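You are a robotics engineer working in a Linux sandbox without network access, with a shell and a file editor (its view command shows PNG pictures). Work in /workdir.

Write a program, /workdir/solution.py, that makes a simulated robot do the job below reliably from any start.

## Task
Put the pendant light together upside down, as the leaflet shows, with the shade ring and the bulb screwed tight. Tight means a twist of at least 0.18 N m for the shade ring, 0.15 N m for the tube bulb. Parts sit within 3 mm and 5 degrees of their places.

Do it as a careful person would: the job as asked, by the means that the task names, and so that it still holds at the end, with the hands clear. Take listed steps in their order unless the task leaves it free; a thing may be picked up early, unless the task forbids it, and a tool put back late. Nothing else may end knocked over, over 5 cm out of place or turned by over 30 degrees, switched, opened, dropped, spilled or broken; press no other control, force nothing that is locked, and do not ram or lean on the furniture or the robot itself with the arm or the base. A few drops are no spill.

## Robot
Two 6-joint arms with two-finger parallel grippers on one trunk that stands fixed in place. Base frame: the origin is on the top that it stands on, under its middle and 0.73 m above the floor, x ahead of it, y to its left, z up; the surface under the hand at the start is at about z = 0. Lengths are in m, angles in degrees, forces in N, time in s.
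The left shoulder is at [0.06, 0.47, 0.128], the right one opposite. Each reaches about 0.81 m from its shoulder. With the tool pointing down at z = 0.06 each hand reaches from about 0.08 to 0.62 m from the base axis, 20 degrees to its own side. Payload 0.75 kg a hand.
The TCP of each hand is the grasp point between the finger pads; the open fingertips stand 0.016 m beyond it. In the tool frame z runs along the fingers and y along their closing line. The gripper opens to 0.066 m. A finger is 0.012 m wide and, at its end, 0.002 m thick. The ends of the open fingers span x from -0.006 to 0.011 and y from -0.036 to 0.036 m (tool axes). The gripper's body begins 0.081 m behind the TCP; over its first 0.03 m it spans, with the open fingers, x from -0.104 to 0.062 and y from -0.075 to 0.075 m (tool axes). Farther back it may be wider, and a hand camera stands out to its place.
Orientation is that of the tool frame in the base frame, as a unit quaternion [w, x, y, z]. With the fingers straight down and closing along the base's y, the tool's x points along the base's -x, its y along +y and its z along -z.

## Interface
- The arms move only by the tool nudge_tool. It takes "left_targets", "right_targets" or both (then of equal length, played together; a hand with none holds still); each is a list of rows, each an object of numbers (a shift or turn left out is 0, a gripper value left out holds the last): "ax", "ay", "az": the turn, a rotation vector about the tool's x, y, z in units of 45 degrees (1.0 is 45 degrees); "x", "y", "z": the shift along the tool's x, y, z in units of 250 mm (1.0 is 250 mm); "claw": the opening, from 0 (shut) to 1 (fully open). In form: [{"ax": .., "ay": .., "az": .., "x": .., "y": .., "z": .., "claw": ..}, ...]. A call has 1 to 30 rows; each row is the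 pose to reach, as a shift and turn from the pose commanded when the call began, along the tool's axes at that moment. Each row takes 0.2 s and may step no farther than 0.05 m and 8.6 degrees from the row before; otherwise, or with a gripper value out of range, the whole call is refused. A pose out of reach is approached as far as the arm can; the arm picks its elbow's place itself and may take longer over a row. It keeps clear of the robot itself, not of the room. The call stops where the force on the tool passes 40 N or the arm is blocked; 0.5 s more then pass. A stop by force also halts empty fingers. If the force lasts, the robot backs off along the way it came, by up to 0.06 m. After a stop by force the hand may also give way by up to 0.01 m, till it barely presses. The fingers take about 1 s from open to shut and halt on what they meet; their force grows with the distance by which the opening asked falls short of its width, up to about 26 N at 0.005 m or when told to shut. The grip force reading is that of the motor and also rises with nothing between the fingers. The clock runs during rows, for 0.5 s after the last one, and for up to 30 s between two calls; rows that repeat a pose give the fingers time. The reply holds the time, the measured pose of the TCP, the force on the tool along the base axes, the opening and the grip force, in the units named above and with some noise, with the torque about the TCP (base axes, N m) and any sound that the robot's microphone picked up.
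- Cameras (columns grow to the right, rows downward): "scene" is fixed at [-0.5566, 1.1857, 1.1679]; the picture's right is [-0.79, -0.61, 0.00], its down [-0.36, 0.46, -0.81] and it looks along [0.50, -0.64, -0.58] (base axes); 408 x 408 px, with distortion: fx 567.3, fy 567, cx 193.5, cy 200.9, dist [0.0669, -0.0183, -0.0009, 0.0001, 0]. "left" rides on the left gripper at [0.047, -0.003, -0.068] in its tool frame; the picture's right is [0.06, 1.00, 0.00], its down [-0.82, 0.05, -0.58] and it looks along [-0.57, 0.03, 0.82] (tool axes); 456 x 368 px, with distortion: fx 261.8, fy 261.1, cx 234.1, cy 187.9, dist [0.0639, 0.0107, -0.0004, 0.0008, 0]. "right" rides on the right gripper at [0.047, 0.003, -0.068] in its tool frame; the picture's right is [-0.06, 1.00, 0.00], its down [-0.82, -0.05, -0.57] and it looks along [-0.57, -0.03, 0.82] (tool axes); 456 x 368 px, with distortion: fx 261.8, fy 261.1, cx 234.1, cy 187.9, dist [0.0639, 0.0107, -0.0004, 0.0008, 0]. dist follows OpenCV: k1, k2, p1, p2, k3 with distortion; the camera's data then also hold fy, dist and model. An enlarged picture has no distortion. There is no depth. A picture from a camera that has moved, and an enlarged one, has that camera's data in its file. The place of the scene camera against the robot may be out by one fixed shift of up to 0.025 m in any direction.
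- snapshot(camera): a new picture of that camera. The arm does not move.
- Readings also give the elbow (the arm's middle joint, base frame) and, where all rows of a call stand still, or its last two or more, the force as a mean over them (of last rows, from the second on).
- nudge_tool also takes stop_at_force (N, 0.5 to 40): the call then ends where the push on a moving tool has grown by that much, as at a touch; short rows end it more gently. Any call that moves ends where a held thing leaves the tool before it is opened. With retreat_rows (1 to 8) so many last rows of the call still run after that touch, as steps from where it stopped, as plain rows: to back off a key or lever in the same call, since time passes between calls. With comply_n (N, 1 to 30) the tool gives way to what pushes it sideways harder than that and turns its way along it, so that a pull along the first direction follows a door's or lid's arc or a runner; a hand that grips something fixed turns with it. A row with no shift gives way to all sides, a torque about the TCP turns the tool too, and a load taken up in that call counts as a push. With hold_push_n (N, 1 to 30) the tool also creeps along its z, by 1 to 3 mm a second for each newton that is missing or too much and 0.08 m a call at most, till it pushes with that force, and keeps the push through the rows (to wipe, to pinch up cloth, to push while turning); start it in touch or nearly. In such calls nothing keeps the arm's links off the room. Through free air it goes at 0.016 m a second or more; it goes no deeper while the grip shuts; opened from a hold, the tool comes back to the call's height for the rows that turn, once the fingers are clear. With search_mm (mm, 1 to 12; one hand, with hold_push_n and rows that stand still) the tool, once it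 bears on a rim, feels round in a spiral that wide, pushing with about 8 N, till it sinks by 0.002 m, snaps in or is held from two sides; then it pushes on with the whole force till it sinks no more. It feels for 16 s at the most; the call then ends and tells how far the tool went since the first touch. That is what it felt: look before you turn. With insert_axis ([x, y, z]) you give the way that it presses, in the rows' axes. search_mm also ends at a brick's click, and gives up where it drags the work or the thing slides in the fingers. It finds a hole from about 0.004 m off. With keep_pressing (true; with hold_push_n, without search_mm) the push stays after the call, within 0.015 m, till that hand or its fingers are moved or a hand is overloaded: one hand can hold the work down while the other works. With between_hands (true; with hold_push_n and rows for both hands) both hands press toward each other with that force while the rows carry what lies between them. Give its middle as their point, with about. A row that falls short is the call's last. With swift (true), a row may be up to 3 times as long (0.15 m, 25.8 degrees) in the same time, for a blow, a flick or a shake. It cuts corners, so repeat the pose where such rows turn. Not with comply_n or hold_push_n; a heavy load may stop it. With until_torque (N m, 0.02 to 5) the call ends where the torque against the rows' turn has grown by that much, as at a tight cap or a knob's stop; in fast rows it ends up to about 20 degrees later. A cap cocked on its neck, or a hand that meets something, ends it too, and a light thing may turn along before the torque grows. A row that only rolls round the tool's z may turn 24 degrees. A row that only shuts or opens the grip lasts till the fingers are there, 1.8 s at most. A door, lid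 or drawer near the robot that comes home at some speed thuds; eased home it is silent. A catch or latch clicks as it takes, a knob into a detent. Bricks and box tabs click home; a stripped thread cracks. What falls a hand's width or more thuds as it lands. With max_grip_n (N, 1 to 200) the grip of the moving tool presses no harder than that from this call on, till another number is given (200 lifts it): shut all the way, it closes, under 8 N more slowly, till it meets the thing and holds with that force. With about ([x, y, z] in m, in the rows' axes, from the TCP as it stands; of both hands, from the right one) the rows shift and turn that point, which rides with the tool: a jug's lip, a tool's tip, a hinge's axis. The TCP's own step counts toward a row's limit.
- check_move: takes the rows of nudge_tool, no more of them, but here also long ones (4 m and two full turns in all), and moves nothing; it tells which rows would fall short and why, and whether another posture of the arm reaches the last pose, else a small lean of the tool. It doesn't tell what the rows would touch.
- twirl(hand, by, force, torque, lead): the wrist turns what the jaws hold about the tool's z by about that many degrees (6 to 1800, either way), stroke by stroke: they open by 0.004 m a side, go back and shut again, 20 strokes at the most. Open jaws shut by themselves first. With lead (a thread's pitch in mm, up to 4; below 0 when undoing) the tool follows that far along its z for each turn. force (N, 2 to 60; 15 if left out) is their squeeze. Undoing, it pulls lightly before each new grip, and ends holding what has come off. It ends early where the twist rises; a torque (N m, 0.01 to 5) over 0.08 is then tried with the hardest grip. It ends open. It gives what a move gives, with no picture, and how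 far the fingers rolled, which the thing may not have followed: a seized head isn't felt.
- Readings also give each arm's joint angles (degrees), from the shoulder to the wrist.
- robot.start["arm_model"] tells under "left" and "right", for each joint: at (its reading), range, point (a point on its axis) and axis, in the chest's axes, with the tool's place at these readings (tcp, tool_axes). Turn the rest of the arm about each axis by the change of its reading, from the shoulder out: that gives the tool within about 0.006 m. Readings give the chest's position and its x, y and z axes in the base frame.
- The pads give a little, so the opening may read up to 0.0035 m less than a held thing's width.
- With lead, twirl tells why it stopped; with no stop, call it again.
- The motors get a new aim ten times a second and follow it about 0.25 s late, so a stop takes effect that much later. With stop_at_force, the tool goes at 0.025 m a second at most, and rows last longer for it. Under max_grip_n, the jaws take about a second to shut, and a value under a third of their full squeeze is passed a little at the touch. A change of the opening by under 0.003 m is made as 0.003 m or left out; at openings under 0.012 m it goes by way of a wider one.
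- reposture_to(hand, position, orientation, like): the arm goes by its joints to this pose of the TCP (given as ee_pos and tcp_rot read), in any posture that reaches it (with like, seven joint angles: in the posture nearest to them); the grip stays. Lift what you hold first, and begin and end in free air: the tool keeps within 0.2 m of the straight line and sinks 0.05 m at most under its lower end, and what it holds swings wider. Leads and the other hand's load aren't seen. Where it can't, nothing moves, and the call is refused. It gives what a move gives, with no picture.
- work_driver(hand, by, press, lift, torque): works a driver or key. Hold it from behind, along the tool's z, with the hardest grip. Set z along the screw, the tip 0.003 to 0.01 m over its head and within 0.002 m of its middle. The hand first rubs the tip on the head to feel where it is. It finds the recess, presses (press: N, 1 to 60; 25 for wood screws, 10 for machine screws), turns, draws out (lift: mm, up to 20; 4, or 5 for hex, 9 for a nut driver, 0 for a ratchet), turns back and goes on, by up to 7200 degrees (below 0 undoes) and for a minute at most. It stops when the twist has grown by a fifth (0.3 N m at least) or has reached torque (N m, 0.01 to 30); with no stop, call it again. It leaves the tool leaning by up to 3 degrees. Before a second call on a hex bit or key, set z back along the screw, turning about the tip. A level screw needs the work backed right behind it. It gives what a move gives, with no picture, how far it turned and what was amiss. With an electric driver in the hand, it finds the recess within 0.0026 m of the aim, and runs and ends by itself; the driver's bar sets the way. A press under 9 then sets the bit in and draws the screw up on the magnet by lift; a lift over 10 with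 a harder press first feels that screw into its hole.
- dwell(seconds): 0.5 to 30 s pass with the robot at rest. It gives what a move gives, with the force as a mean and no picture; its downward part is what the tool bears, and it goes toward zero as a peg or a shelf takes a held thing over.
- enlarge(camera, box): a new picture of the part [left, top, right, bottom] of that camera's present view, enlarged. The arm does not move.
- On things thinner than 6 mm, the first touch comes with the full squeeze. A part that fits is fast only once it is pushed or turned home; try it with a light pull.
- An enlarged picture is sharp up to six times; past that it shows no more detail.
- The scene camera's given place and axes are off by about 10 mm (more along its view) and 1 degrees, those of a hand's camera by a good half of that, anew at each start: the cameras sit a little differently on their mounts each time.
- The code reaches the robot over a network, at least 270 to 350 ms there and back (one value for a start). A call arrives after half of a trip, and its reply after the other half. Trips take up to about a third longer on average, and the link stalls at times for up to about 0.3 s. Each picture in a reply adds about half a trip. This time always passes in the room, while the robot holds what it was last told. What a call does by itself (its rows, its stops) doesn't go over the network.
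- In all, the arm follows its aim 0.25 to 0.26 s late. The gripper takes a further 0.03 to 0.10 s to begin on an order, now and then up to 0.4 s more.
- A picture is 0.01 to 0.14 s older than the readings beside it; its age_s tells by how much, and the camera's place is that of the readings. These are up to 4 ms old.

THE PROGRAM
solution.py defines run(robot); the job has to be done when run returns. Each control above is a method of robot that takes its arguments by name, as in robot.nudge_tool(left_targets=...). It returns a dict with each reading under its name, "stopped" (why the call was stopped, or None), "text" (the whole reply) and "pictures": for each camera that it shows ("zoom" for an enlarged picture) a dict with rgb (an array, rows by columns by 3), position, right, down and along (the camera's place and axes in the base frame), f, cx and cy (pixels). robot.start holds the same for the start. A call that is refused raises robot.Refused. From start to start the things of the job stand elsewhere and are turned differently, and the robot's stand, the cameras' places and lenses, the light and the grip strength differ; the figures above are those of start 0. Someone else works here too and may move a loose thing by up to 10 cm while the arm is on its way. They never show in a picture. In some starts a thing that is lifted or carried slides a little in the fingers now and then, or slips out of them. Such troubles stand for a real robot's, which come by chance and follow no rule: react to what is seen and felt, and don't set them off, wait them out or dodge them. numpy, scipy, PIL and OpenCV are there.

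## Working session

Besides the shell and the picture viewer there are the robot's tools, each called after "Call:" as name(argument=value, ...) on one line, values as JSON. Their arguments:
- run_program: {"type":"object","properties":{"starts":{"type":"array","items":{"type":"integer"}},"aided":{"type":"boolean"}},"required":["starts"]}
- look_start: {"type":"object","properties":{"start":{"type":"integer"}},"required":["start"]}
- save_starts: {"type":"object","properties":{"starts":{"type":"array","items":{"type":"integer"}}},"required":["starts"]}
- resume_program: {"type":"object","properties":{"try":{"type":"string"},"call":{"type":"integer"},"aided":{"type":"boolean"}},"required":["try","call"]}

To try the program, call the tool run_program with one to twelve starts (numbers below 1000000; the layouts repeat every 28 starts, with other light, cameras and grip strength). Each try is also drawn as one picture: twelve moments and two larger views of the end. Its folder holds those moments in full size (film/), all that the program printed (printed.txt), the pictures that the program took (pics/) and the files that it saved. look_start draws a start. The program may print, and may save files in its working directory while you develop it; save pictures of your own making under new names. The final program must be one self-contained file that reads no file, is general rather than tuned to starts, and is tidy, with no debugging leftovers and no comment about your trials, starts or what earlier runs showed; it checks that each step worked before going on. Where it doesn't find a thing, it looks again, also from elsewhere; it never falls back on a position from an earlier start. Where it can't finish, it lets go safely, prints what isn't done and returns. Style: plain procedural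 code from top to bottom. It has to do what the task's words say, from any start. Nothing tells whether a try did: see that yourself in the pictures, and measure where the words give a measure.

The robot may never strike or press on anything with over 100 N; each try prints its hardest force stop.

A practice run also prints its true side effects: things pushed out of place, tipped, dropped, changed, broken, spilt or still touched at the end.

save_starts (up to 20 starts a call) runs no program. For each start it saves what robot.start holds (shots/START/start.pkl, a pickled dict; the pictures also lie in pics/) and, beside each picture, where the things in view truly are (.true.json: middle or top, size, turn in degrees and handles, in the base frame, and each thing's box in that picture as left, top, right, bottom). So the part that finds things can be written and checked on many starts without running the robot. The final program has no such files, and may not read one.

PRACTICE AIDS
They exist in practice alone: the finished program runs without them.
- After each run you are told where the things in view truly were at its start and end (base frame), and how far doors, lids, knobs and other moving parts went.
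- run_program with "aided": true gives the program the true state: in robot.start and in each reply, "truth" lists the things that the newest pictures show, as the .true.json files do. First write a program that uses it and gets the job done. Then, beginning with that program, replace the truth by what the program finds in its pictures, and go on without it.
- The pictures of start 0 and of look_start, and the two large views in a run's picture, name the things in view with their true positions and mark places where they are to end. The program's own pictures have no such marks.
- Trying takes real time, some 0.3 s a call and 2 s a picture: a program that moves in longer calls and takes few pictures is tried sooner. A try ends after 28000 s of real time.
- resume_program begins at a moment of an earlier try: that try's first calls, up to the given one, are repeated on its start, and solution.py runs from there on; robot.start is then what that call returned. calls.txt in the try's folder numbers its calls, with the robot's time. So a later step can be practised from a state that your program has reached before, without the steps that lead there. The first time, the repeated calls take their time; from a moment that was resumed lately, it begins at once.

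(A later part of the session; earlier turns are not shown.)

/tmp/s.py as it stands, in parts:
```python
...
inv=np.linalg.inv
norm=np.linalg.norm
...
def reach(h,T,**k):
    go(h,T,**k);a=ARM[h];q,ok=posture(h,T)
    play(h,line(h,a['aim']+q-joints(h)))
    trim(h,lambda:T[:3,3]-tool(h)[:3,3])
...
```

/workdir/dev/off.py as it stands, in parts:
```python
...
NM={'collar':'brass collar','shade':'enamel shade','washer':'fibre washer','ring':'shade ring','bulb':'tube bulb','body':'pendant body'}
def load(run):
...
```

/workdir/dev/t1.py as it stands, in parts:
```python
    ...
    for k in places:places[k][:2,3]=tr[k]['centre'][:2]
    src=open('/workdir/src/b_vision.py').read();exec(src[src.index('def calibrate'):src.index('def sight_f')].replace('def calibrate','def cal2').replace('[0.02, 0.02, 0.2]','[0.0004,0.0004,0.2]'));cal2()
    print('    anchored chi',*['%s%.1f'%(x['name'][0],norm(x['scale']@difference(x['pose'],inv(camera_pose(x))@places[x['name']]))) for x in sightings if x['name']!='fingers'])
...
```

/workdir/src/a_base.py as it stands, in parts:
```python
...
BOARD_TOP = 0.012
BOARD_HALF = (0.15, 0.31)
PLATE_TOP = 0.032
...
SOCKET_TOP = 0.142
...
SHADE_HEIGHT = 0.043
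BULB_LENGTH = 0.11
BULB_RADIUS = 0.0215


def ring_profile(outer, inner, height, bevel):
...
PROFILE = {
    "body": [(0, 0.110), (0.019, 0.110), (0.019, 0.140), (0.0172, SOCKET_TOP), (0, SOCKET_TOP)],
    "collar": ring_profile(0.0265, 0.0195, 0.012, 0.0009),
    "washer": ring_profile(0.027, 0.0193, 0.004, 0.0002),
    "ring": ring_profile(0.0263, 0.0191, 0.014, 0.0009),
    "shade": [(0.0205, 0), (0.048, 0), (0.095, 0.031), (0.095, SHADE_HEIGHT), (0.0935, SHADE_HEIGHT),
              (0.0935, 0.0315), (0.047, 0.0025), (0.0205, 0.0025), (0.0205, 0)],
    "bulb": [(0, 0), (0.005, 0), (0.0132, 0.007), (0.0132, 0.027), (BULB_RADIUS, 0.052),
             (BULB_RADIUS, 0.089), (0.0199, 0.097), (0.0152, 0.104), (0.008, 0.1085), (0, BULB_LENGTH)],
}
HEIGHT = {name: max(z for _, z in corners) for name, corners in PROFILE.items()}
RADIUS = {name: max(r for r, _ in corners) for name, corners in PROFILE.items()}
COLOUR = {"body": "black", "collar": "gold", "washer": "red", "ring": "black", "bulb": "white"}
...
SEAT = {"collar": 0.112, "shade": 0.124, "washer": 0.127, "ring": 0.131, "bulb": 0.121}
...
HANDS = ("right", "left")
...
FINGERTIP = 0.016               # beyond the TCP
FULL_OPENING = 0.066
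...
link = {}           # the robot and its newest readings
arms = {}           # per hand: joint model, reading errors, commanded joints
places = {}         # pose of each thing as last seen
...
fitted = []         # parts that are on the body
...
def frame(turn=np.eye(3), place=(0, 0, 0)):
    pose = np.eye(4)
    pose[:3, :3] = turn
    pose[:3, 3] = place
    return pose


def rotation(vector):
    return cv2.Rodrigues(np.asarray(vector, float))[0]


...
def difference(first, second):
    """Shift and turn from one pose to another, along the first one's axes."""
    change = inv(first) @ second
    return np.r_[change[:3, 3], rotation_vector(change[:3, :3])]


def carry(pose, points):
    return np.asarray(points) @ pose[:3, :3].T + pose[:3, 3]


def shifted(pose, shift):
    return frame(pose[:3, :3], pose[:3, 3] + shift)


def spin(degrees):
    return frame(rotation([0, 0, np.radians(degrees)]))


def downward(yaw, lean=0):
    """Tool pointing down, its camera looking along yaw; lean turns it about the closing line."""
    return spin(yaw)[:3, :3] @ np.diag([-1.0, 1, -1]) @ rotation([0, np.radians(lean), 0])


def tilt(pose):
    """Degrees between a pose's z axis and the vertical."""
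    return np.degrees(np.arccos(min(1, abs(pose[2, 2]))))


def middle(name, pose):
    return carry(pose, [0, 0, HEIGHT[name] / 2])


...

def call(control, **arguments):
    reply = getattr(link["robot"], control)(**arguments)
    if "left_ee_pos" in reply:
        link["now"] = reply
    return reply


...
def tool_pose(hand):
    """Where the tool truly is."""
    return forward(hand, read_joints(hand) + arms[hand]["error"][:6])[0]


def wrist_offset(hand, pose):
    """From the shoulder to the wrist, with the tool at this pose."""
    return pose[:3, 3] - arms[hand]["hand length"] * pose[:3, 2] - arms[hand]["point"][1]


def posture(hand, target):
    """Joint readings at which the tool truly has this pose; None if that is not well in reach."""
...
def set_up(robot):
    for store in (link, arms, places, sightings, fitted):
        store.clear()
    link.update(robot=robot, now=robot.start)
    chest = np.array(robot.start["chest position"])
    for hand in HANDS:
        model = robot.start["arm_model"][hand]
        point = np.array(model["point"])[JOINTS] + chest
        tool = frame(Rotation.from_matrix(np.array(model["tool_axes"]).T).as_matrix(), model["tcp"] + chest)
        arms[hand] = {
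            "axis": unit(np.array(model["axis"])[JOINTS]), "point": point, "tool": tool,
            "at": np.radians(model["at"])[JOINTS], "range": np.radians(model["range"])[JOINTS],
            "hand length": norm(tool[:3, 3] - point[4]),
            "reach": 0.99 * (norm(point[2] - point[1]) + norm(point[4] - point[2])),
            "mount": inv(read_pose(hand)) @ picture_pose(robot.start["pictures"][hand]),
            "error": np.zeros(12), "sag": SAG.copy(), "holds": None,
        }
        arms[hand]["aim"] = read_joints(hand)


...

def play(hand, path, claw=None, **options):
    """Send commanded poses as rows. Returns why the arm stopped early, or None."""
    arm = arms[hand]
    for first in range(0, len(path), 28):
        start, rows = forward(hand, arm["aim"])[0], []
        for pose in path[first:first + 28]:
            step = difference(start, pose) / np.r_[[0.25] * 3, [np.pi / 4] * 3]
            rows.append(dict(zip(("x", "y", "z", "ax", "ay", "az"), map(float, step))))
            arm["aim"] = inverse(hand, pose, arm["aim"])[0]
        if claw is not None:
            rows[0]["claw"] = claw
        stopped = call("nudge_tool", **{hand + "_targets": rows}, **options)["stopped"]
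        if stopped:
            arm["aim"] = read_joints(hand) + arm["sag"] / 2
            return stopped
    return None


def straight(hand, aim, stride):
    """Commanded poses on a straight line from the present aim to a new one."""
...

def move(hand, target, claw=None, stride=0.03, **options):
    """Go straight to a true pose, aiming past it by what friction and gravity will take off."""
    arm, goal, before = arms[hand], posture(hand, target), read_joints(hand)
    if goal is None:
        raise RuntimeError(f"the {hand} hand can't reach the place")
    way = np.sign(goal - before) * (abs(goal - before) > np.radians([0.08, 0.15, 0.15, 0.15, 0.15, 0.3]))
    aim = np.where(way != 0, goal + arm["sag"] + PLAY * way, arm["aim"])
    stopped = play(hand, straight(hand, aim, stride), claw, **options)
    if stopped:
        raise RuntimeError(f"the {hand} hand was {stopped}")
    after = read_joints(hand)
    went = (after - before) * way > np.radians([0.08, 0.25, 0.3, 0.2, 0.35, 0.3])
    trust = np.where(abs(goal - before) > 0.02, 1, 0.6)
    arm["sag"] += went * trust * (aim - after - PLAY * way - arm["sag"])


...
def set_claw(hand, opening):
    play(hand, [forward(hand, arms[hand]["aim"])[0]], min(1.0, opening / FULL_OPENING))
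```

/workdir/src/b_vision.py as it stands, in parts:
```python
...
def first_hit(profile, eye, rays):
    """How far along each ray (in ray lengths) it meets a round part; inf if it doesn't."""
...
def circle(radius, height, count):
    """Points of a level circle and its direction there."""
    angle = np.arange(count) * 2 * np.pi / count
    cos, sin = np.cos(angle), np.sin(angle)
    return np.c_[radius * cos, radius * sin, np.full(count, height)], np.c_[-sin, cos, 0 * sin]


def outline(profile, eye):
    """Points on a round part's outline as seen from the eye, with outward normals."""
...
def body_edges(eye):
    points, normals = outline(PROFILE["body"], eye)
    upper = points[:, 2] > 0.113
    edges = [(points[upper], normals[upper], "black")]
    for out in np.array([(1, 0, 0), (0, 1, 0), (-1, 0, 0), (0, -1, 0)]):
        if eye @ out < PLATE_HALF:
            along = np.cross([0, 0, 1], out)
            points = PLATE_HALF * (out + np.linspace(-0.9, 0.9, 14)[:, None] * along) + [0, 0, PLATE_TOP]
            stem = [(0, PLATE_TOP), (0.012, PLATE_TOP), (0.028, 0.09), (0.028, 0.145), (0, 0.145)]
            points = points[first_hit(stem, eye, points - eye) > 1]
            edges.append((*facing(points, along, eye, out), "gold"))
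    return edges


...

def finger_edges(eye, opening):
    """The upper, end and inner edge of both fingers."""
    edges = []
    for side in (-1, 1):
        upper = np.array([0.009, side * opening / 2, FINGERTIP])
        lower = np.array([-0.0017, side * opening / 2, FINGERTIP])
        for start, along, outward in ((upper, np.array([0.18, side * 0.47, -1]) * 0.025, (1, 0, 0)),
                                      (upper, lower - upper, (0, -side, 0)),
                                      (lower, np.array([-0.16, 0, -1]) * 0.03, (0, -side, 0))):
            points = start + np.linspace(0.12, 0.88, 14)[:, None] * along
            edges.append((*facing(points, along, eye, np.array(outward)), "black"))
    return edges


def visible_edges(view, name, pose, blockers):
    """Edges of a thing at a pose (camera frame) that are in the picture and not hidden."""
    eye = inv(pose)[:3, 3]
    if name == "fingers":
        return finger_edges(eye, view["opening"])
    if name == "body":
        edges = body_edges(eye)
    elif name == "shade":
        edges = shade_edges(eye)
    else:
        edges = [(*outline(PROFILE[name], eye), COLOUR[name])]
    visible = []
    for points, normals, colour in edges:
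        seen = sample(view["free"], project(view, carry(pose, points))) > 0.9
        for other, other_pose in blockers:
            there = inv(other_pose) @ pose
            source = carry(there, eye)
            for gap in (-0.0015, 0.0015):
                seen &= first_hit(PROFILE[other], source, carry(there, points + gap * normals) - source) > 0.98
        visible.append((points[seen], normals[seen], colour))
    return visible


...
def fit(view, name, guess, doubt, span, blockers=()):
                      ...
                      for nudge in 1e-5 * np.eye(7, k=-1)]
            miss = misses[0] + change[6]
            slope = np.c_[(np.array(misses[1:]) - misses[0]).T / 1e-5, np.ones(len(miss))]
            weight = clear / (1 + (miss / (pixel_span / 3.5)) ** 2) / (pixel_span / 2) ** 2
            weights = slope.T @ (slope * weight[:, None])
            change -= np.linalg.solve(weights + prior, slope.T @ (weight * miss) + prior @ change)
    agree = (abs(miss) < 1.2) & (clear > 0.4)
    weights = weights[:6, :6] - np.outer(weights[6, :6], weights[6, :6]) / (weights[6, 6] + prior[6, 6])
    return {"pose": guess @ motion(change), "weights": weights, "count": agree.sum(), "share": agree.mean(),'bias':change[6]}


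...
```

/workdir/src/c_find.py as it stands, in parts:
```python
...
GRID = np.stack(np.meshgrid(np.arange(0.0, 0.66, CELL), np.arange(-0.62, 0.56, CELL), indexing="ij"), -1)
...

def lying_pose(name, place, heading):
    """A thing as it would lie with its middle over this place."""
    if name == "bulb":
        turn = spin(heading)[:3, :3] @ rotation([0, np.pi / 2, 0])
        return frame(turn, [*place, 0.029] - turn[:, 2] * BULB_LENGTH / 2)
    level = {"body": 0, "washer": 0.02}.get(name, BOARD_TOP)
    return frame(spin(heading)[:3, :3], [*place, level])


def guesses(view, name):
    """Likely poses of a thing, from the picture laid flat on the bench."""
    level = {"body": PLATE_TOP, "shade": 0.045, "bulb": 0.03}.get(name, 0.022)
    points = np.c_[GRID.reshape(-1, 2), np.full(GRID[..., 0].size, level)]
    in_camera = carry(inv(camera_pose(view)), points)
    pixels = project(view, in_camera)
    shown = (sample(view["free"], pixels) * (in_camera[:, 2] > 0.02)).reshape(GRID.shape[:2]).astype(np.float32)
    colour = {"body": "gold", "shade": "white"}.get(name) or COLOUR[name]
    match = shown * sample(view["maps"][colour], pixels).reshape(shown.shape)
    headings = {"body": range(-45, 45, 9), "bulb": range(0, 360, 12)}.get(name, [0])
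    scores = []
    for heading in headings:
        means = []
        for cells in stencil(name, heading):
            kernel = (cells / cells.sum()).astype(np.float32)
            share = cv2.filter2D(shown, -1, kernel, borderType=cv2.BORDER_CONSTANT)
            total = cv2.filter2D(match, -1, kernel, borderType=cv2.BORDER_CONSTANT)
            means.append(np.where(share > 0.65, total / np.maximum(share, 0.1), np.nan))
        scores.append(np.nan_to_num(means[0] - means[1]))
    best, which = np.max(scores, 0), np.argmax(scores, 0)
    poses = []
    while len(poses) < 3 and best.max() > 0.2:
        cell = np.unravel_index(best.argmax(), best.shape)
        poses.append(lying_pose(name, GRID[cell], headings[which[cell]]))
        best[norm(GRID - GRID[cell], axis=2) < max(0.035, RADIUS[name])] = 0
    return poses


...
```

View /workdir/pics/m.png

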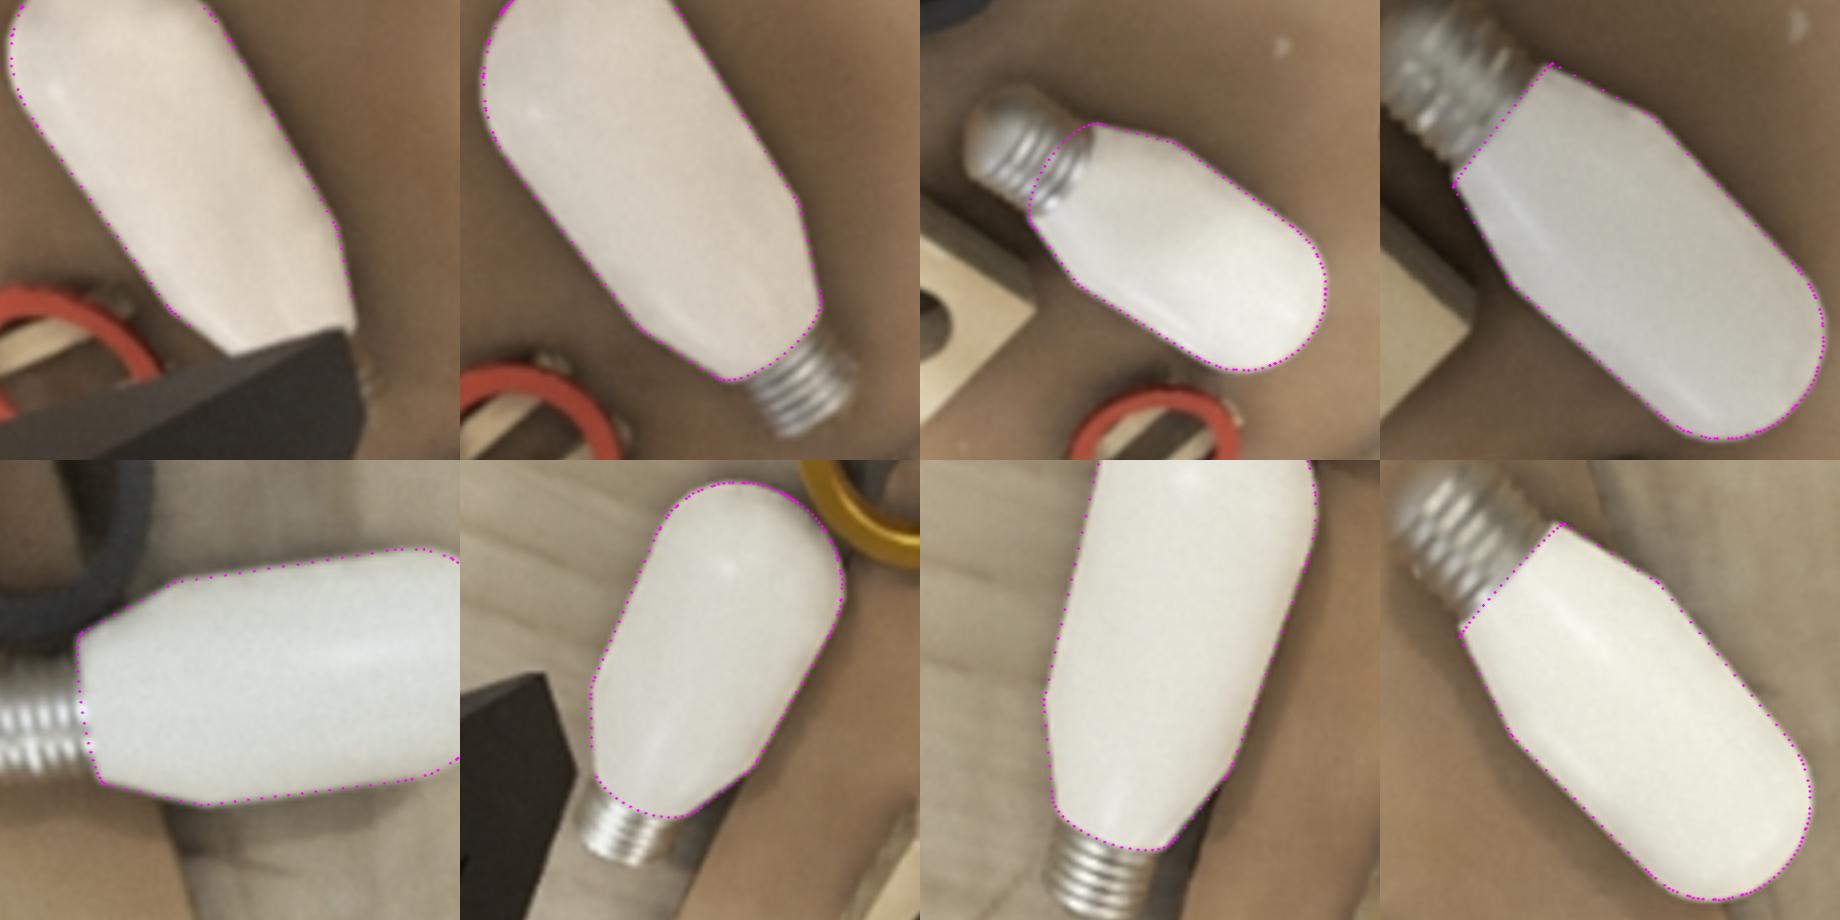

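```bash
cd /workdir && for r in 018 019 022; do echo == $r; cut -c1-200 runs/${r}_start0/printed.txt | tail -42; done
```

```text
== 018
-70.2 -72.1 Tz 0.29 -24.0 -91.0 -89.0 0.0528 []
-68.2 -70.3 Tz 0.42 -26.0 -91.0 -90.0 0.0528 []
-66.2 -68.2 Tz 0.57 -28.0 -91.0 -92.0 0.0528 []
-64.2 -66.5 Tz 0.61 -29.0 -91.0 -93.0 0.0528 []
-62.2 -64.4 Tz 0.56 -31.0 -91.0 -94.0 0.0528 []
-60.2 -62.8 Tz 0.59 -31.0 -91.0 -95.0 0.0528 []
-58.2 -60.6 Tz 0.59 -32.0 -91.0 -95.0 0.0528 []
-56.2 -58.5 Tz 0.52 -32.0 -91.0 -95.0 0.0528 []
-54.2 -56.5 Tz 0.49 -32.0 -91.0 -96.0 0.0528 []
-52.2 -54.1 Tz 0.50 -33.0 -91.0 -96.0 0.0528 []
-50.2 -52.1 Tz 0.46 -33.0 -91.0 -96.0 0.0528 []
-48.2 -49.9 Tz 0.37 -33.0 -91.0 -96.0 0.0525 []
-46.2 -48.2 Tz 0.36 -33.0 -91.0 -96.0 0.0525 []
-44.2 -45.9 Tz 0.31 -33.0 -91.0 -97.0 0.0522 []
-42.2 -44.0 Tz 0.31 -34.0 -91.0 -97.0 0.0518 []
-40.2 -42.6 Tz 0.67 -34.0 -91.0 -97.0 0.0518 []
-38.2 -41.2 Tz 0.75 -34.0 -91.0 -97.0 0.0515 []
-36.2 -39.3 Tz 0.95 -35.0 -91.0 -98.0 0.0515 []
-34.2 -36.9 Tz 0.90 -36.0 -91.0 -98.0 0.0518 []
-32.2 -35.4 Tz 0.95 -36.0 -91.0 -99.0 0.0518 []
-30.2 -32.7 Tz 0.72 -36.0 -91.0 -99.0 0.0525 []
-28.2 -30.9 Tz 0.76 -37.0 -91.0 -99.0 0.0525 []
-26.2 -28.7 Tz 0.74 -37.0 -91.0 -100.0 0.0528 []
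-24.2 -27.1 Tz 0.85 -37.0 -91.0 -100.0 0.0528 []
-20.2 -22.7 Tz 0.76 -38.0 -91.0 -100.0 0.0528 []
-16.2 -18.6 Tz 0.63 -38.0 -91.0 -100.0 0.0525 []
-12.2 -14.4 Tz 0.55 -38.0 -91.0 -101.0 0.0515 []
-8.2 -11.1 Tz 0.90 -39.0 -91.0 -101.0 0.0512 []
-4.2 -6.4 Tz 0.54 -40.0 -91.0 -102.0 0.0509 []
-0.2 -2.6 Tz 0.48 -42.0 -91.0 -104.0 0.0512 []
3.8 1.7 Tz 0.47 -42.0 -91.0 -104.0 0.0512 []
7.8 5.2 Tz 0.71 -42.0 -91.0 -104.0 0.0515 []
11.8 8.9 Tz 0.89 -43.0 -91.0 -105.0 0.0522 []
15.8 13.9 Tz 0.43 -43.0 -91.0 -105.0 0.0515 []
19.8 17.5 Tz 0.46 -44.0 -91.0 -105.0 0.0506 []
23.8 21.0 Tz 0.79 -44.0 -91.0 -106.0 0.0502 []
== 019
open tcp [263.4  -8.3 144.5] F [-1.2, -0.8, 0.0] w 0.0659 ([0.265, -0.01, 0.138], 0, -28.0)
left tcp [262.8  -9.1 212.2] F [-3.7, -8.7, -4.4] w 0.0656 ([0.265, -0.01, 0.138], 0, -28.0)
Traceback (most recent call last):
  File "solution.py", line 215, in run
    roll(h,3);roll(h,3);free(h,n);c=cen('tube bulb');print(truth('tube bulb'))
                                    ~~~^^^^^^^^^^^^^
  File "solution.py", line 129, in cen
    def cen(n): return np.array(truth(n)['centre'])
                                ~~~~~~~~^^^^^^^^^^
TypeError: 'NoneType' object is not subscriptable
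== 022
grip 360 q6 -155 Tz -0.07 tcp [264.4 -10.5 215.4] F [-0.2, -0.9, -0.1] w 0.0416 ([0.265, -0.01, 0.187], 0, -86.0)
turn 363 q6 -75 Tz 0.08 tcp [264.4  -8.8 216.4] F [0.0, 0.5, -0.3] w 0.0416 ([0.265, -0.01, 0.188], 1, -166.0)
turn 366 q6 5 Tz 0.01 tcp [265.8  -9.3 216.6] F [2.2, 3.5, 0.2] w 0.0416 ([0.266, -0.01, 0.188], 1, 114.0)
turn 369 q6 85 Tz 0.08 tcp [265.5 -10.  214.6] F [1.3, 2.5, -0.5] w 0.0416 ([0.265, -0.01, 0.186], 0, 34.0)
turn 372 q6 160 Tz 0.03 tcp [265.6 -10.4 214.3] F [1.5, 2.7, 0.5] w 0.0416 ([0.266, -0.01, 0.186], 0, -41.0)
grip 386 q6 -160 Tz 0.02 tcp [265.8  -9.  213.3] F [2.0, 4.6, 0.0] w 0.0413 ([0.265, -0.01, 0.185], 0, -42.0)
turn 389 q6 -80 Tz 0.08 tcp [266.   -9.4 213. ] F [0.3, -0.6, 0.3] w 0.0413 ([0.265, -0.008, 0.185], 1, -121.0)
turn 391 q6 -0 Tz 0.07 tcp [266.3 -10.1 212.9] F [-0.3, -0.5, 0.1] w 0.0413 ([0.267, -0.009, 0.185], 1, 159.0)
turn 394 q6 80 Tz 0.08 tcp [265.9  -9.9 212.1] F [1.2, 2.2, 0.0] w 0.0413 ([0.267, -0.01, 0.184], 1, 79.0)
turn 397 q6 160 Tz 0.06 tcp [266.3  -8.6 210.8] F [1.0, 1.6, -0.3] w 0.0413 ([0.266, -0.01, 0.183], 1, 0.0)
grip 413 q6 -160 Tz 0.02 tcp [265.3  -9.1 212.3] F [1.9, 3.9, 3.5] w 0.0406 ([0.265, -0.01, 0.182], 0, 0.0)
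turn 416 q6 -80 Tz 0.08 tcp [265.6  -9.2 212.1] F [1.9, 2.3, 3.2] w 0.0406 ([0.265, -0.009, 0.182], 1, -80.0)
turn 418 q6 -1 Tz 0.10 tcp [266.3  -9.7 211.7] F [1.8, 1.9, 1.0] w 0.0406 ([0.267, -0.009, 0.182], 1, -160.0)
turn 421 q6 79 Tz 0.05 tcp [265.5 -10.2 210.8] F [1.0, 0.5, 1.1] w 0.0406 ([0.267, -0.01, 0.181], 1, 120.0)
turn 424 q6 160 Tz 0.11 tcp [266.4  -8.5 209.7] F [2.2, 5.3, 1.4] w 0.0406 ([0.267, -0.01, 0.179], 1, 40.0)
grip 437 q6 -160 Tz 0.00 tcp [265.   -9.9 209.8] F [-2.9, -5.4, 0.3] w 0.0416 ([0.265, -0.01, 0.179], 0, 40.0)
turn 440 q6 -80 Tz 0.09 tcp [265.4  -8.6 209.5] F [2.1, 5.4, 5.9] w 0.0416 ([0.265, -0.009, 0.179], 0, -40.0)
turn 443 q6 -0 Tz 0.06 tcp [267.  -10.1 209.2] F [-1.9, -4.1, 0.2] w 0.0416 ([0.267, -0.01, 0.178], 1, -120.0)
turn 446 q6 80 Tz 0.06 tcp [265.4  -9.6 207.9] F [1.4, 1.4, -0.2] w 0.0416 ([0.266, -0.01, 0.177], 0, 160.0)
stopped stopped in row 8 (right hand): the torque grew by the amount asked; the commanded pose is now the measured one
turn 448 q6 139 Tz -0.32 tcp [265.   -9.4 207.3] F [0.1, 2.2, 2.4] w 0.0416 ([0.265, -0.01, 0.176], 0, 102.0)
CKPT bulbtight call 235
139.3 Tz 0.21 102.0 []
140.3 Tz 0.74 102.0 []
142.4 Tz 0.67 102.0 []
144.6 Tz 0.63 102.0 []
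147.2 Tz 0.37 102.0 []
148.8 Tz 0.49 102.0 []
150.8 Tz 0.46 102.0 []
152.8 Tz 0.44 102.0 []
156.6 Tz 0.63 102.0 []
160.1 Tz 0.84 102.0 []
164.2 Tz 0.73 102.0 []
168.2 Tz 0.78 102.0 []
172.6 Tz 0.71 102.0 []
173.9 Tz 0.65 102.0 []
174.1 Tz 0.56 102.0 ["right joints allow a turn about the tool's z of: [0.0, -350.0]"]
174.1 Tz 0.50 102.0 ["right joints allow a turn about the tool's z of: [0.0, -350.0]"]
```

```bash
cd /workdir && python3 - <<'E'
import re
p='src/a_base.py';s=open(p).read()
s=s.replace('''    "bulb": [(0, 0), (0.005, 0), (0.0132, 0.007), (0.0132, 0.027), (BULB_RADIUS, 0.052),
             (BULB_RADIUS, 0.089), (0.0199, 0.097), (0.0152, 0.104), (0.008, 0.1085), (0, BULB_LENGTH)],
}''','''    "bulb": [(0, 0), (0.005, 0), (0.013, 0.007), (0.013, CAP_LENGTH), (0.0145, CAP_LENGTH),
             (BULB_RADIUS, 0.047), (BULB_RADIUS, 0.09), (0.0211, 0.0945), (0.019, 0.0998),
             (0.0154, 0.1041), (0.0108, 0.1072), (0.0056, 0.1091), (0, BULB_LENGTH)],
}
STEM = [(0.012, PLATE_TOP), (0.012, 0.075), (0.024, 0.09), (0.024, 0.112), (0, 0.112)]''')
s=s.replace('BULB_RADIUS = 0.0215\n','BULB_RADIUS = 0.0215\nCAP_LENGTH = 0.026\n')
s=s.replace('''def call(control, **arguments):
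    reply = getattr(link["robot"], control)(**arguments)
''','''def call(control, **arguments):
    try:
        reply = getattr(link["robot"], control)(**arguments)
    except link["robot"].Refused as refusal:
        raise RuntimeError(f"the robot refused: {refusal}") from None
''')
s=s.replace('''    """Send commanded poses as rows. Returns why the arm stopped early, or None."""''','''    """Send commanded poses as rows. True if the torque asked for ended them; any other stop raises."""''')
s=s.replace('''            return stopped
    return None
''','''            if "torque grew" in stopped:
                return True
            raise RuntimeError(stopped)
    return False
''')
s=s.replace('''def move(hand, target, claw=None, stride=0.03, **options):''','''def move(hand, target, opening=None, stride=0.03):''')
s=s.replace('''    stopped = play(hand, straight(hand, aim, stride), claw, **options)
    if stopped:
        raise RuntimeError(f"the {hand} hand was {stopped}")
''','''    play(hand, straight(hand, aim, stride), opening)
''')
s=s.replace('def play(hand, path, claw=None, **options):','def play(hand, path, opening=None, **options):')
s=s.replace('''        if claw is not None:
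            rows[0]["claw"] = claw''','''        if opening is not None:
            rows[0]["claw"] = opening / FULL_OPENING''')
s=s.replace('min(1.0, opening / FULL_OPENING))','opening)')
s=s.replace('"holds": None,','"holds": None, "parked": False,')
open(p,'w').write(s)
p='src/b_vision.py';s=open(p).read()
s=s.replace(",'bias':change[6]}","}")
s=s.replace('''            stem = [(0, PLATE_TOP), (0.012, PLATE_TOP), (0.028, 0.09), (0.028, 0.145), (0, 0.145)]
            points = points[first_hit(stem, eye, points - eye) > 1]''','''            stem = [(0, PLATE_TOP), (0.012, PLATE_TOP), (0.028, 0.09), (0.028, 0.145), (0, 0.145)]
            points = points[first_hit(stem, eye, points - eye) > 1]''')
s=s.replace('''    else:
        edges = [(*outline(PROFILE[name], eye), COLOUR[name])]''','''    else:
        points, normals = outline(PROFILE[name], eye)
        clear = points[:, 2] >= (CAP_LENGTH if name == "bulb" else 0)
        edges = [(points[clear], normals[clear], COLOUR[name])]''')
open(p,'w').write(s)
E
cat > src/d_plan.py <<'E'


# ---------------------------------------------------------------- room for the hands

def box_points(low, high):
    spans = (np.linspace(a, b, int((b - a) / 0.012) + 2) for a, b in zip(low, high))
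    points = np.array(list(itertools.product(*spans)))
    return points[(np.isclose(points, low) | np.isclose(points, high)).any(1)]


# The gripper behind its fingers, in the tool's frame: rail, camera, housing and wrist.
HAND_POINTS = np.vstack([box_points(low, high) for low, high in (
    ((-0.032, -0.075, -0.115), (0.032, 0.075, -0.081)),
    ((0.03, -0.016, -0.105), (0.062, 0.016, -0.065)),
    ((-0.09, -0.025, -0.12), (-0.03, 0.025, -0.1)),
    ((-0.106, -0.025, -0.165), (-0.03, 0.025, -0.12)),
    ((-0.04, -0.04, -0.24), (0.04, 0.04, -0.115)))])
# Boxes as (middle, half size). Around the body: its plate, the block and the leaflet.
FIXTURES = [((0, 0, 0.016), (0.07, 0.07, 0.016)), ((0.06, -0.24, 0.017), (0.025, 0.025, 0.017)),
            ((0.4, 0.465, 0.135), (0.25, 0.3, 0.135))]
# What parts may lie on: the board and the washer's sticks.
SUPPORTS = [((0, 0, 0), (*BOARD_HALF, BOARD_TOP)), ((0.06, -0.14, 0), (0.028, 0.017, 0.02))]
# In the base frame: the robot's mast and the feet of its arms.
ROBOT_PARTS = [((0, 0, 0.5), (0.04, 0.04, 0.5)), ((0.06, 0.47, 0.1), (0.07, 0.07, 0.1)),
               ((0.06, -0.47, 0.1), (0.07, 0.07, 0.1))]


def finger_points(opening):
    return np.array([(x, side * (opening / 2 + y), FINGERTIP - back)
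                     for back in np.r_[0, 0.004, 0.008:0.1:0.008] for side in (-1, 1)
                     for x in np.linspace(-0.004 - 0.28 * back, 0.01 + 0.22 * back, 3)
                     for y in (0, 0.003 + min(0.47 * back, 0.025))])


def part_points(name, pose):
    return carry(pose, np.vstack([circle(radius, height, 16)[0] for radius, height in PROFILE[name]]))


def box_distance(boxes, points):
    centres, halves = np.array(boxes).transpose(1, 0, 2)
    beyond = abs(points[:, None] - centres) - halves
    return (norm(np.maximum(beyond, 0), axis=2) + np.minimum(beyond.max(2), 0)).min()


def profile_distance(profile, points):
    corners = np.array(profile)
    flat = np.c_[np.hypot(points[:, 0], points[:, 1]), points[:, 2]]
    flat = flat[((flat < corners.max(0) + 0.06) & (flat > corners.min(0) - 0.06)).all(1)]
    offsets, steps = flat[:, None] - corners[:-1], np.diff(corners, axis=0)
    part = np.clip((offsets * steps).sum(2) / (steps ** 2).sum(1), 0, 1)
    return norm(offsets - part[..., None] * steps, axis=2).min(initial=0.06)


def ground(points, margin=0.0):
    """Height of the bench, the board or the sticks under each point."""
    local, level = carry(inv(places["body"]), points), np.zeros(len(points))
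    for centre, half in SUPPORTS:
        level[(abs(local - centre) < np.add(half, margin))[:, :2].all(1)] = half[2]
    return level


def clearance(points, things):
    """Least distance from the points to the robot, the fixtures and the given (name, pose) things."""
    local = carry(inv(places["body"]), points)
    return min(box_distance(ROBOT_PARTS, points), box_distance(FIXTURES, local), profile_distance(STEM, local),
               *(profile_distance(PROFILE[name], carry(inv(pose), points)) for name, pose in things))


def others(name):
    return [(other, pose) for other, pose in places.items() if other != name]


def home(name, body=None, lift=0.0):
    """A part's pose on the body."""
    body = places["body"] if body is None else body
    return frame(place=body[:3, 3] + [0, 0, SEAT[name] + lift])


# ---------------------------------------------------------------- planning grips

# Per part: the point between the pads in its own frame and in the tool's, the opening to
# come with, and the leans (degrees from its axis) at which it can be gripped.
RING_LEANS = (0, -15, 15, -30, 30, -45, 45)
GRIP = {
    "collar": ((0, 0, 0.007), (0.003, 0, 0.011), FULL_OPENING, RING_LEANS),
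    "washer": ((0, 0, 0.002), (0.003, 0, 0.011), FULL_OPENING, RING_LEANS),
    "ring": ((0, 0, 0.008), (0.0005, 0, 0.011), FULL_OPENING, RING_LEANS),
    "shade": ((0, 0.094, 0.036), (0.0035, 0, 0.011), 0.026, (0,)),
    "bulb": ((0, 0, 0.062), (0.0035, 0, 0.003), 0.062, (-45, -38, -52, 45, -70, 70, -90, 90, 0)),
}
ENOUGH_ROOM = 0.012


def backed(tool, rise):
    """The tool drawn back along its fingers till it is this much higher."""
    return shifted(tool, tool[:3, 2] * rise / tool[2, 2])


def way_out(tool, rise):
    """The way from a grip: first straight up, then back along the fingers."""
    return backed(shifted(tool, [0, 0, min(rise, 0.02)]), max(rise - 0.02, 0))


def aloft(tool, load=None):
    """The tool raised till it clears the lamp with its load, a (name, hold) pair."""
    points = np.vstack([HAND_POINTS, finger_points(0), *([part_points(load[0], inv(load[1]))] if load else [])])
    top = SEAT["shade"] + SHADE_HEIGHT if "shade" in fitted else SOCKET_TOP + 0.01
    return shifted(tool, [0, 0, max(0, top + 0.02 - carry(tool, points)[:, 2].min())])


def room_at(hand, name, tool, hold, things):
    """Least room for the hand on its way to and from a grip; None if it can't get there."""
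    path = [way_out(tool, rise) for rise in np.arange(0, 0.061, 0.01)]
    top = aloft(path[-1], (name, hold))
    if any(posture(hand, pose) is None for pose in (top, tool)):
        return None
    path += [shifted(path[-1], [0, 0, rise]) for rise in np.arange(0.015, top[2, 3] - path[-1][2, 3], 0.015)]
    shape, low = np.vstack([HAND_POINTS, finger_points(GRIP[name][2])]), carry(tool, HAND_POINTS)
    return min(ENOUGH_ROOM, (low[:, 2] - ground(low, 0.005)).min(),
               clearance(np.vstack([carry(pose, shape) for pose in path]), things))


def fitting_turn(hand, name, hold, things):
    """The best turn about the socket (a pose) for fitting a part that is held so; None if there is none."""
    lean = np.degrees(np.arctan2(hold[2, 0], -hold[2, 2]))
    if name == "ring" and tilt(hold) > 4 or name == "bulb" and not -62 < lean < -28:
        return None
    shape = np.vstack([HAND_POINTS, finger_points(GRIP[name][2])[48:]])
    choices = []
    for turn in map(spin, range(0, 360, 10)):
        tool = home(name, lift=0.003) @ turn @ hold
        high = aloft(tool, (name, hold))
        angles = posture(hand, high)
        if angles is not None and clearance(carry(tool, shape), things) > 0.006:
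            # The ring goes on with the wrist wound back for its first stroke.
            roll = abs(angles[5] + 2.7) if name == "ring" else 0.01 * abs(angles[5])
            choices.append((norm(wrist_offset(hand, high)) + roll, len(choices), turn))
    return min(choices)[2] if choices else None


def plan_grip(name, pose, things, hands=HANDS, for_fitting=True):
    """The best (hand, tool pose) for taking a part at a pose; None if there is no room or reach."""
    on_part, on_tool, opening, leans = GRIP[name]
    tips = np.vstack([finger_points(width)[:12] for width in (opening, min(opening, 2 * RADIUS[name]))])
    choices = []
    for lean, yaw in itertools.product(leans, range(0, 360, 15)):
        hold = spin(yaw) @ frame(downward(0, lean), on_part - downward(0, lean) @ on_tool)
        tool = pose @ hold
        ends = carry(tool, tips)
        rise = max(0, (ground(ends, 0.003) - ends[:, 2]).max() + (-0.0005 if name == "washer" else 0.0015))
        if tool[2, 2] < -0.57 and abs(tool[2, 1]) < 0.15 and rise < 0.007:
            tool[2, 3] += rise
            cost = rise + 0.003 * ((tilt(tool) / 45) ** 2 + for_fitting * (lean / 45) ** 2) + 0.02 * abs(tool[2, 1])
            for hand in hands:
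                turning = norm(difference(tool_pose(hand), tool)[3:])
                choices.append((cost + 0.005 * norm(wrist_offset(hand, tool)) + 0.0005 * turning, hand, lean, tool))
    best, best_score, fits = None, -np.inf, {}
    for cost, hand, lean, tool in sorted(choices, key=lambda choice: choice[0]):
        if ENOUGH_ROOM - cost <= best_score:
            break
        hold = inv(pose) @ tool
        if for_fitting and (hand, lean) not in fits:
            on_body = [thing for thing in things if thing[0] == "shade" and thing[1][2, 3] > 0.1]
            fits[hand, lean] = fitting_turn(hand, name, hold, on_body) is not None
        room = room_at(hand, name, tool, hold, things) if fits.get((hand, lean), True) else None
        if room is not None and room > 0.004 and room - cost > best_score:
            best, best_score = (hand, tool), room - cost
    return best


def plan_spot(hand, name, hold):
    """A free, level place to lay a held part from which it can be taken for fitting; None if there is none."""
    things = others(name)
    later = things + [("shade", home("shade"))] * (name in ("washer", "ring", "bulb"))
    here, spots = tool_pose(hand)[:2, 3], []
    for place in itertools.product(np.arange(0.11, 0.42, 0.025), np.arange(-0.38, 0.39, 0.025)):
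        around = circle(max(RADIUS[name], HEIGHT[name] / 2) + 0.006, 0.025, 16)[0] + [*place, 0]
        level, free = ground(around), clearance(around, things)
        if np.ptp(level) == 0 and free > 0.015 and norm(place - places["body"][:2, 3]) > 0.15:
            spots.append((0.05 * norm(place - here) - free, place, level[0]))
    for _, place, level in sorted(spots):
        toward = arms[hand]["point"][1][:2] - place
        for heading in np.degrees(np.arctan2(toward[1], toward[0])) + np.array([0, 60, -60, 120, -120, 180]):
            spot = lying_pose(name, place, heading, level)
            if (room_at(hand, name, spot @ hold, hold, things) or 0) > 0.008:
                if plan_grip(name, spot, later):
                    return spot
                if name != "bulb":
                    break
    return None
E
python3 - <<'E'
p='/workdir/src/c_find.py';s=open(p).read()
s=s.replace('''def lying_pose(name, place, heading):
    """A thing as it would lie with its middle over this place."""
    if name == "bulb":
        turn = spin(heading)[:3, :3] @ rotation([0, np.pi / 2, 0])
        return frame(turn, [*place, 0.029] - turn[:, 2] * BULB_LENGTH / 2)
    level = {"body": 0, "washer": 0.02}.get(name, BOARD_TOP)
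    return frame(spin(heading)[:3, :3], [*place, level])''','''def lying_pose(name, place, heading, level):
    """A thing as it would lie on a level with its middle over this place."""
    if name == "bulb":
        turn = spin(heading)[:3, :3] @ rotation([0, np.pi / 2, 0])
        return frame(turn, [*place, level + BULB_RADIUS] - turn[:, 2] * BULB_LENGTH / 2)
    return frame(spin(heading)[:3, :3], [*place, level])''')
s=s.replace('''poses.append(lying_pose(name, GRID[cell], headings[which[cell]]))''','''poses.append(lying_pose(name, GRID[cell], headings[which[cell]], 0 if name == "body" else BOARD_TOP))''')
open(p,'w').write(s)
E
cat > dev/t6.py <<'E'
exec(open('/workdir/dev/off.py').read());exec(open('/workdir/src/d_plan.py').read())
import json
get,n,tr=load('023_start15')
def layout(k):
    T={}
    for f in glob.glob('/workdir/shots/%d/pics/*.true.json'%k):
        for t in json.load(open(f))['things']:T[t['name']]=t
    return {a:T.get(b) for a,b in NM.items()}
def desc(name,p,pose):
    if p is None:return 'NONE'
    h,t=p;hold=inv(pose)@t
    return '%s lean%.0f room%.0f'%(h[0],np.degrees(np.arctan2(hold[2,0],-hold[2,2])),1000*room_at(h,name,t,hold,TH))
for k in range(int(sys.argv[1]),int(sys.argv[2])):
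    L=layout(k);places.clear();fitted.clear();t0=time.time()
    if any(v is None for v in L.values()):print(k,'missing',[a for a in L if L[a] is None])
    for a,t in L.items():
        if t:c=np.array(t['centre']);places[a]=lying_pose(a,c[:2],t['yaw']+90 if a=='bulb' else 0,0 if a=='body' else max(c[2]-(BULB_RADIUS if a=='bulb' else HEIGHT[a]/2),.012 if t['tilt'] and a!='bulb' else 0))
    s=''
    for a in('collar','shade','washer','ring','bulb'):
        if a not in places:continue
        TH=others(a);p=plan_grip(a,places[a],TH);s+=' | %s %s'%(a,desc(a,p,places[a]))
        if p is None:
            old=places['shade'];TH=[x for x in TH if x[0]!='shade']+[('shade',sh0)];places['shade']=sh0
            p=plan_grip(a,places[a],TH,for_fitting=False);s+=' -> '+desc(a,p,places[a])
            if p:
                sp=plan_spot(p[0],a,inv(places[a])@p[1]);s+=' spot %s'%(None if sp is None else middle(a,sp)[:2]*100)
            places['shade']=old
        if a=='shade':sh0=places[a]
        places[a]=home(a);fitted.append(a)
    print(k,places['body'][:2,3]*100,round(time.time()-t0),s,flush=True)
E
python3 dev/t6.py 0 14 > /tmp/a.txt 2>&1 & python3 dev/t6.py 14 28 > /tmp/b.txt 2>&1; wait; cat /tmp/a.txt /tmp/b.txt
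```

```text
0 [26.5 -1. ] 2  | collar r lean0 room12 | shade l lean0 room12 | washer r lean15 room12 | ring r lean0 room12 | bulb r lean-45 room12
1 [31.5 -1. ] 3  | collar l lean-15 room12 | shade l lean0 room12 | washer r lean15 room12 | ring r lean0 room12 | bulb NONE -> r lean70 room11 spot [ 23.5 -20.5]
2 [31.5 -1. ] 1  | collar r lean0 room12 | shade l lean0 room12 | washer r lean15 room12 | ring r lean0 room12 | bulb r lean-45 room12
3 [26.5  4. ] 21  | collar l lean0 room12 | shade l lean0 room12 | washer r lean15 room12 | ring NONE -> r lean0 room12 spot None | bulb r lean-45 room12
4 [31.5  4. ] 4  | collar l lean0 room12 | shade l lean0 room12 | washer r lean15 room12 | ring NONE -> l lean0 room12 spot [21.  19.5] | bulb NONE -> r lean90 room12 spot [ 23.5 -15.5]
5 [31.5  4. ] 31  | collar r lean15 room12 | shade l lean0 room12 | washer r lean15 room12 | ring NONE -> r lean0 room12 spot [11.  -5.5] | bulb NONE -> r lean70 room12 spot [ 23.5 -15.5]
6 [26.5 -1. ] 4  | collar r lean0 room12 | shade l lean0 room12 | washer r lean15 room12 | ring NONE -> r lean0 room12 spot [ 21. -18.] | bulb r lean-52 room12
7 [26.5 -1. ] 3  | collar r lean0 room12 | shade l lean0 room12 | washer r lean15 room12 | ring NONE -> r lean0 room12 spot [ 23.5 -35.5] | bulb r lean-52 room8
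8 [31.5 -1. ] 2  | collar l lean-15 room12 | shade l lean0 room12 | washer r lean15 room12 | ring r lean0 room12 | bulb r lean-45 room12
9 [31.5 -1. ] 1  | collar r lean0 room12 | shade l lean0 room12 | washer r lean15 room12 | ring r lean0 room12 | bulb r lean-45 room12
10 [26.5  4. ] 25  | collar r lean-15 room12 | shade l lean0 room12 | washer r lean15 room12 | ring NONE -> r lean0 room12 spot None | bulb NONE -> r lean90 room12 spot [ 18.5 -15.5]
11 [26.5 -1. ] 2  | collar r lean0 room12 | shade l lean0 room12 | washer r lean15 room10 | ring r lean0 room12 | bulb r lean-45 room12
12 [31.5  4. ] 21  | collar l lean0 room12 | shade l lean0 room12 | washer r lean15 room12 | ring NONE -> r lean0 room12 spot [11.  -5.5] | bulb NONE -> r lean-90 room12 spot [ 23.5 -15.5]
13 [31.5  4. ] 12  | collar r lean-15 room12 | shade l lean0 room12 | washer r lean15 room12 | ring NONE -> r lean15 room11 spot [11. 12.] | bulb NONE -> r lean-90 room12 spot [ 23.5 -15.5]
14 [26.5 -1. ] 2  | collar r lean0 room12 | shade l lean0 room12 | washer r lean15 room12 | ring r lean0 room12 | bulb NONE -> r lean-90 room12 spot [ 18.5 -20.5]
15 [31.5 -1. ] 11  | collar r lean0 room12 | shade l lean0 room12 | washer r lean15 room6 | ring NONE -> l lean-15 room12 spot [11.  -5.5] | bulb r lean-45 room12
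16 [31.5 -1. ] 4  | collar r lean0 room12 | shade l lean0 room12 | washer r lean15 room12 | ring NONE -> r lean-15 room12 spot [ 26. -18.] | bulb r lean-52 room9
17 [26.5 -1. ] 2  | collar r lean0 room12 | shade l lean0 room12 | washer r lean15 room12 | ring r lean0 room12 | bulb NONE -> r lean-90 room12 spot [ 18.5 -20.5]
18 [31.5 -1. ] 3  | collar r lean0 room12 | shade l lean0 room12 | washer r lean15 room12 | ring NONE -> r lean0 room12 spot [ 26. -18.] | bulb r lean-52 room12
19 [31.5 -6. ] 2  | collar r lean0 room12 | shade l lean0 room12 | washer r lean15 room12 | ring r lean0 room12 | bulb NONE -> r lean-90 room12 spot [ 23.5 -25.5]
20 [21.5  4. ] 23  | collar r lean0 room12 | shade l lean0 room12 | washer r lean15 room12 | ring NONE -> r lean0 room12 spot None | bulb r lean-45 room12
21 [31.5  4. ] 26  | collar r lean-15 room12 | shade l lean0 room12 | washer r lean15 room12 | ring NONE -> r lean0 room12 spot [11.   4.5] | bulb NONE -> r lean-90 room12 spot [ 23.5 -15.5]
22 [26.5 -1. ] 2  | collar r lean0 room12 | shade l lean0 room12 | washer r lean15 room12 | ring r lean0 room12 | bulb r lean-52 room12
23 [21.5  4. ] 26  | collar r lean0 room12 | shade l lean0 room12 | washer r lean15 room12 | ring NONE -> r lean0 room12 spot None | bulb NONE -> r lean90 room11 spot [ 41.  -30.5]
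24 [26.5 -1. ] 3  | collar r lean0 room12 | shade l lean0 room12 | washer r lean15 room12 | ring r lean0 room12 | bulb NONE -> r lean90 room12 spot [ 18.5 -20.5]
25 [31.5  4. ] 22  | collar r lean-15 room12 | shade l lean0 room12 | washer r lean15 room12 | ring NONE -> r lean0 room12 spot [11.  -5.5] | bulb NONE -> r lean-70 room12 spot [ 23.5 -15.5]
26 [31.5  4. ] 28  | collar r lean-15 room12 | shade l lean0 room12 | washer r lean15 room12 | ring NONE -> r lean0 room12 spot None | bulb NONE -> r lean90 room12 spot [ 23.5 -15.5]
27 [31.5  4. ] 24  | collar l lean0 room12 | shade l lean0 room12 | washer r lean15 room12 | ring NONE -> r lean0 room12 spot [11.  -5.5] | bulb NONE -> r lean90 room12 spot [ 23.5 -15.5]
```

Call:
run_program(starts=[0,9,12], aided=true)

```text
start 0: the program ran to its end; ended at 86 s after 39 calls; force stops 0; side effects: none; picture: runs/024_start0/film.png
truly, at the start (base frame, m): brass collar middle [0.272, -0.264, 0.018], turned 95.0 degrees; enamel shade middle [0.287, 0.24, 0.034], turned 14.0 degrees; fibre washer middle [0.325, -0.15, 0.022], turned -90.0 degrees; shade ring middle [0.414, -0.275, 0.019], turned 67.0 degrees; tube bulb middle [0.408, -0.18, 0.034], turned 105.0 degrees; pendant body middle [0.265, -0.01, 0.077], turned -90.0 degrees; light kit board middle [0.265, -0.01, 0.017], turned -90.0 degrees; leaflet middle [0.518, 0.37, 0.133], turned -90.0 degrees
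truly, at the end (base frame, m): brass collar middle [0.272, -0.264, 0.018], turned 95.0 degrees; enamel shade middle [0.287, 0.24, 0.034], turned 14.0 degrees; fibre washer middle [0.325, -0.15, 0.022], turned -90.0 degrees; shade ring middle [0.414, -0.275, 0.019], turned 67.0 degrees; tube bulb middle [0.408, -0.18, 0.034], turned 105.0 degrees; leaflet middle [0.518, 0.37, 0.133], turned -90.0 degrees
Fitting the collar: there is no room to grip the collar.
Fitting the collar: there is no room to grip the collar.
Fitting the collar: there is no room to grip the collar.
Not done: collar, shade, washer, ring, bulb

start 9: the program ran to its end; ended at 189 s after 114 calls; force stops 0; side effects: none; picture: runs/024_start9/film.png
truly, at the start (base frame, m): brass collar middle [0.461, -0.145, 0.018], turned -162.0 degrees; enamel shade middle [0.245, 0.207, 0.034], turned -147.0 degrees; fibre washer middle [0.375, -0.15, 0.022], turned -90.0 degrees; shade ring middle [0.21, -0.236, 0.019], turned 141.0 degrees; tube bulb middle [0.377, -0.423, 0.022], turned 130.0 degrees; pendant body middle [0.315, -0.01, 0.077], turned -90.0 degrees; light kit board middle [0.315, -0.01, 0.017], turned -90.0 degrees
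truly, at the end (base frame, m): brass collar middle [0.315, -0.011, 0.118], turned -166.0 degrees; enamel shade middle [0.245, 0.207, 0.034], turned -147.0 degrees; fibre washer middle [0.375, -0.15, 0.022], turned -90.0 degrees; shade ring middle [0.21, -0.236, 0.019], turned 141.0 degrees; tube bulb middle [0.377, -0.423, 0.022], turned 130.0 degrees; leaflet middle [0.568, 0.37, 0.133], turned -90.0 degrees
Fitting the collar: the collar is not seen on the body.
Fitting the collar: the collar is no longer there.
Fitting the collar: the collar is not in sight.
Not done: collar, shade, washer, ring, bulb

start 12: the program ran to its end; ended at 246 s after 129 calls; force stops 0; side effects: none; picture: runs/024_start12/film.png
truly, at the start (base frame, m): brass collar middle [0.156, -0.052, 0.015], turned 8.0 degrees; enamel shade middle [0.282, 0.261, 0.034], turned -152.0 degrees; fibre washer middle [0.375, -0.1, 0.022], turned -90.0 degrees; shade ring middle [0.29, -0.262, 0.019], turned -112.0 degrees; tube bulb middle [0.312, -0.168, 0.034], turned -89.0 degrees; pendant body middle [0.315, 0.04, 0.077], turned -90.0 degrees; light kit board middle [0.315, 0.04, 0.017], turned -90.0 degrees; leaflet middle [0.568, 0.42, 0.133], turned -90.0 degrees
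truly, at the end (base frame, m): brass collar middle [0.315, 0.041, 0.118], turned -120.0 degrees; enamel shade middle [0.282, 0.261, 0.034], turned -152.0 degrees; fibre washer middle [0.375, -0.1, 0.022], turned -90.0 degrees; shade ring middle [0.29, -0.262, 0.019], turned -112.0 degrees; tube bulb middle [0.286, -0.169, 0.034], turned -178.0 degrees; leaflet middle [0.568, 0.42, 0.133], turned -90.0 degrees
Fitting the collar: the collar is not seen on the body.
Fitting the collar: the collar is no longer there.
Fitting the collar: the collar is no longer there.
Not done: collar, shade, washer, ring, bulb
```

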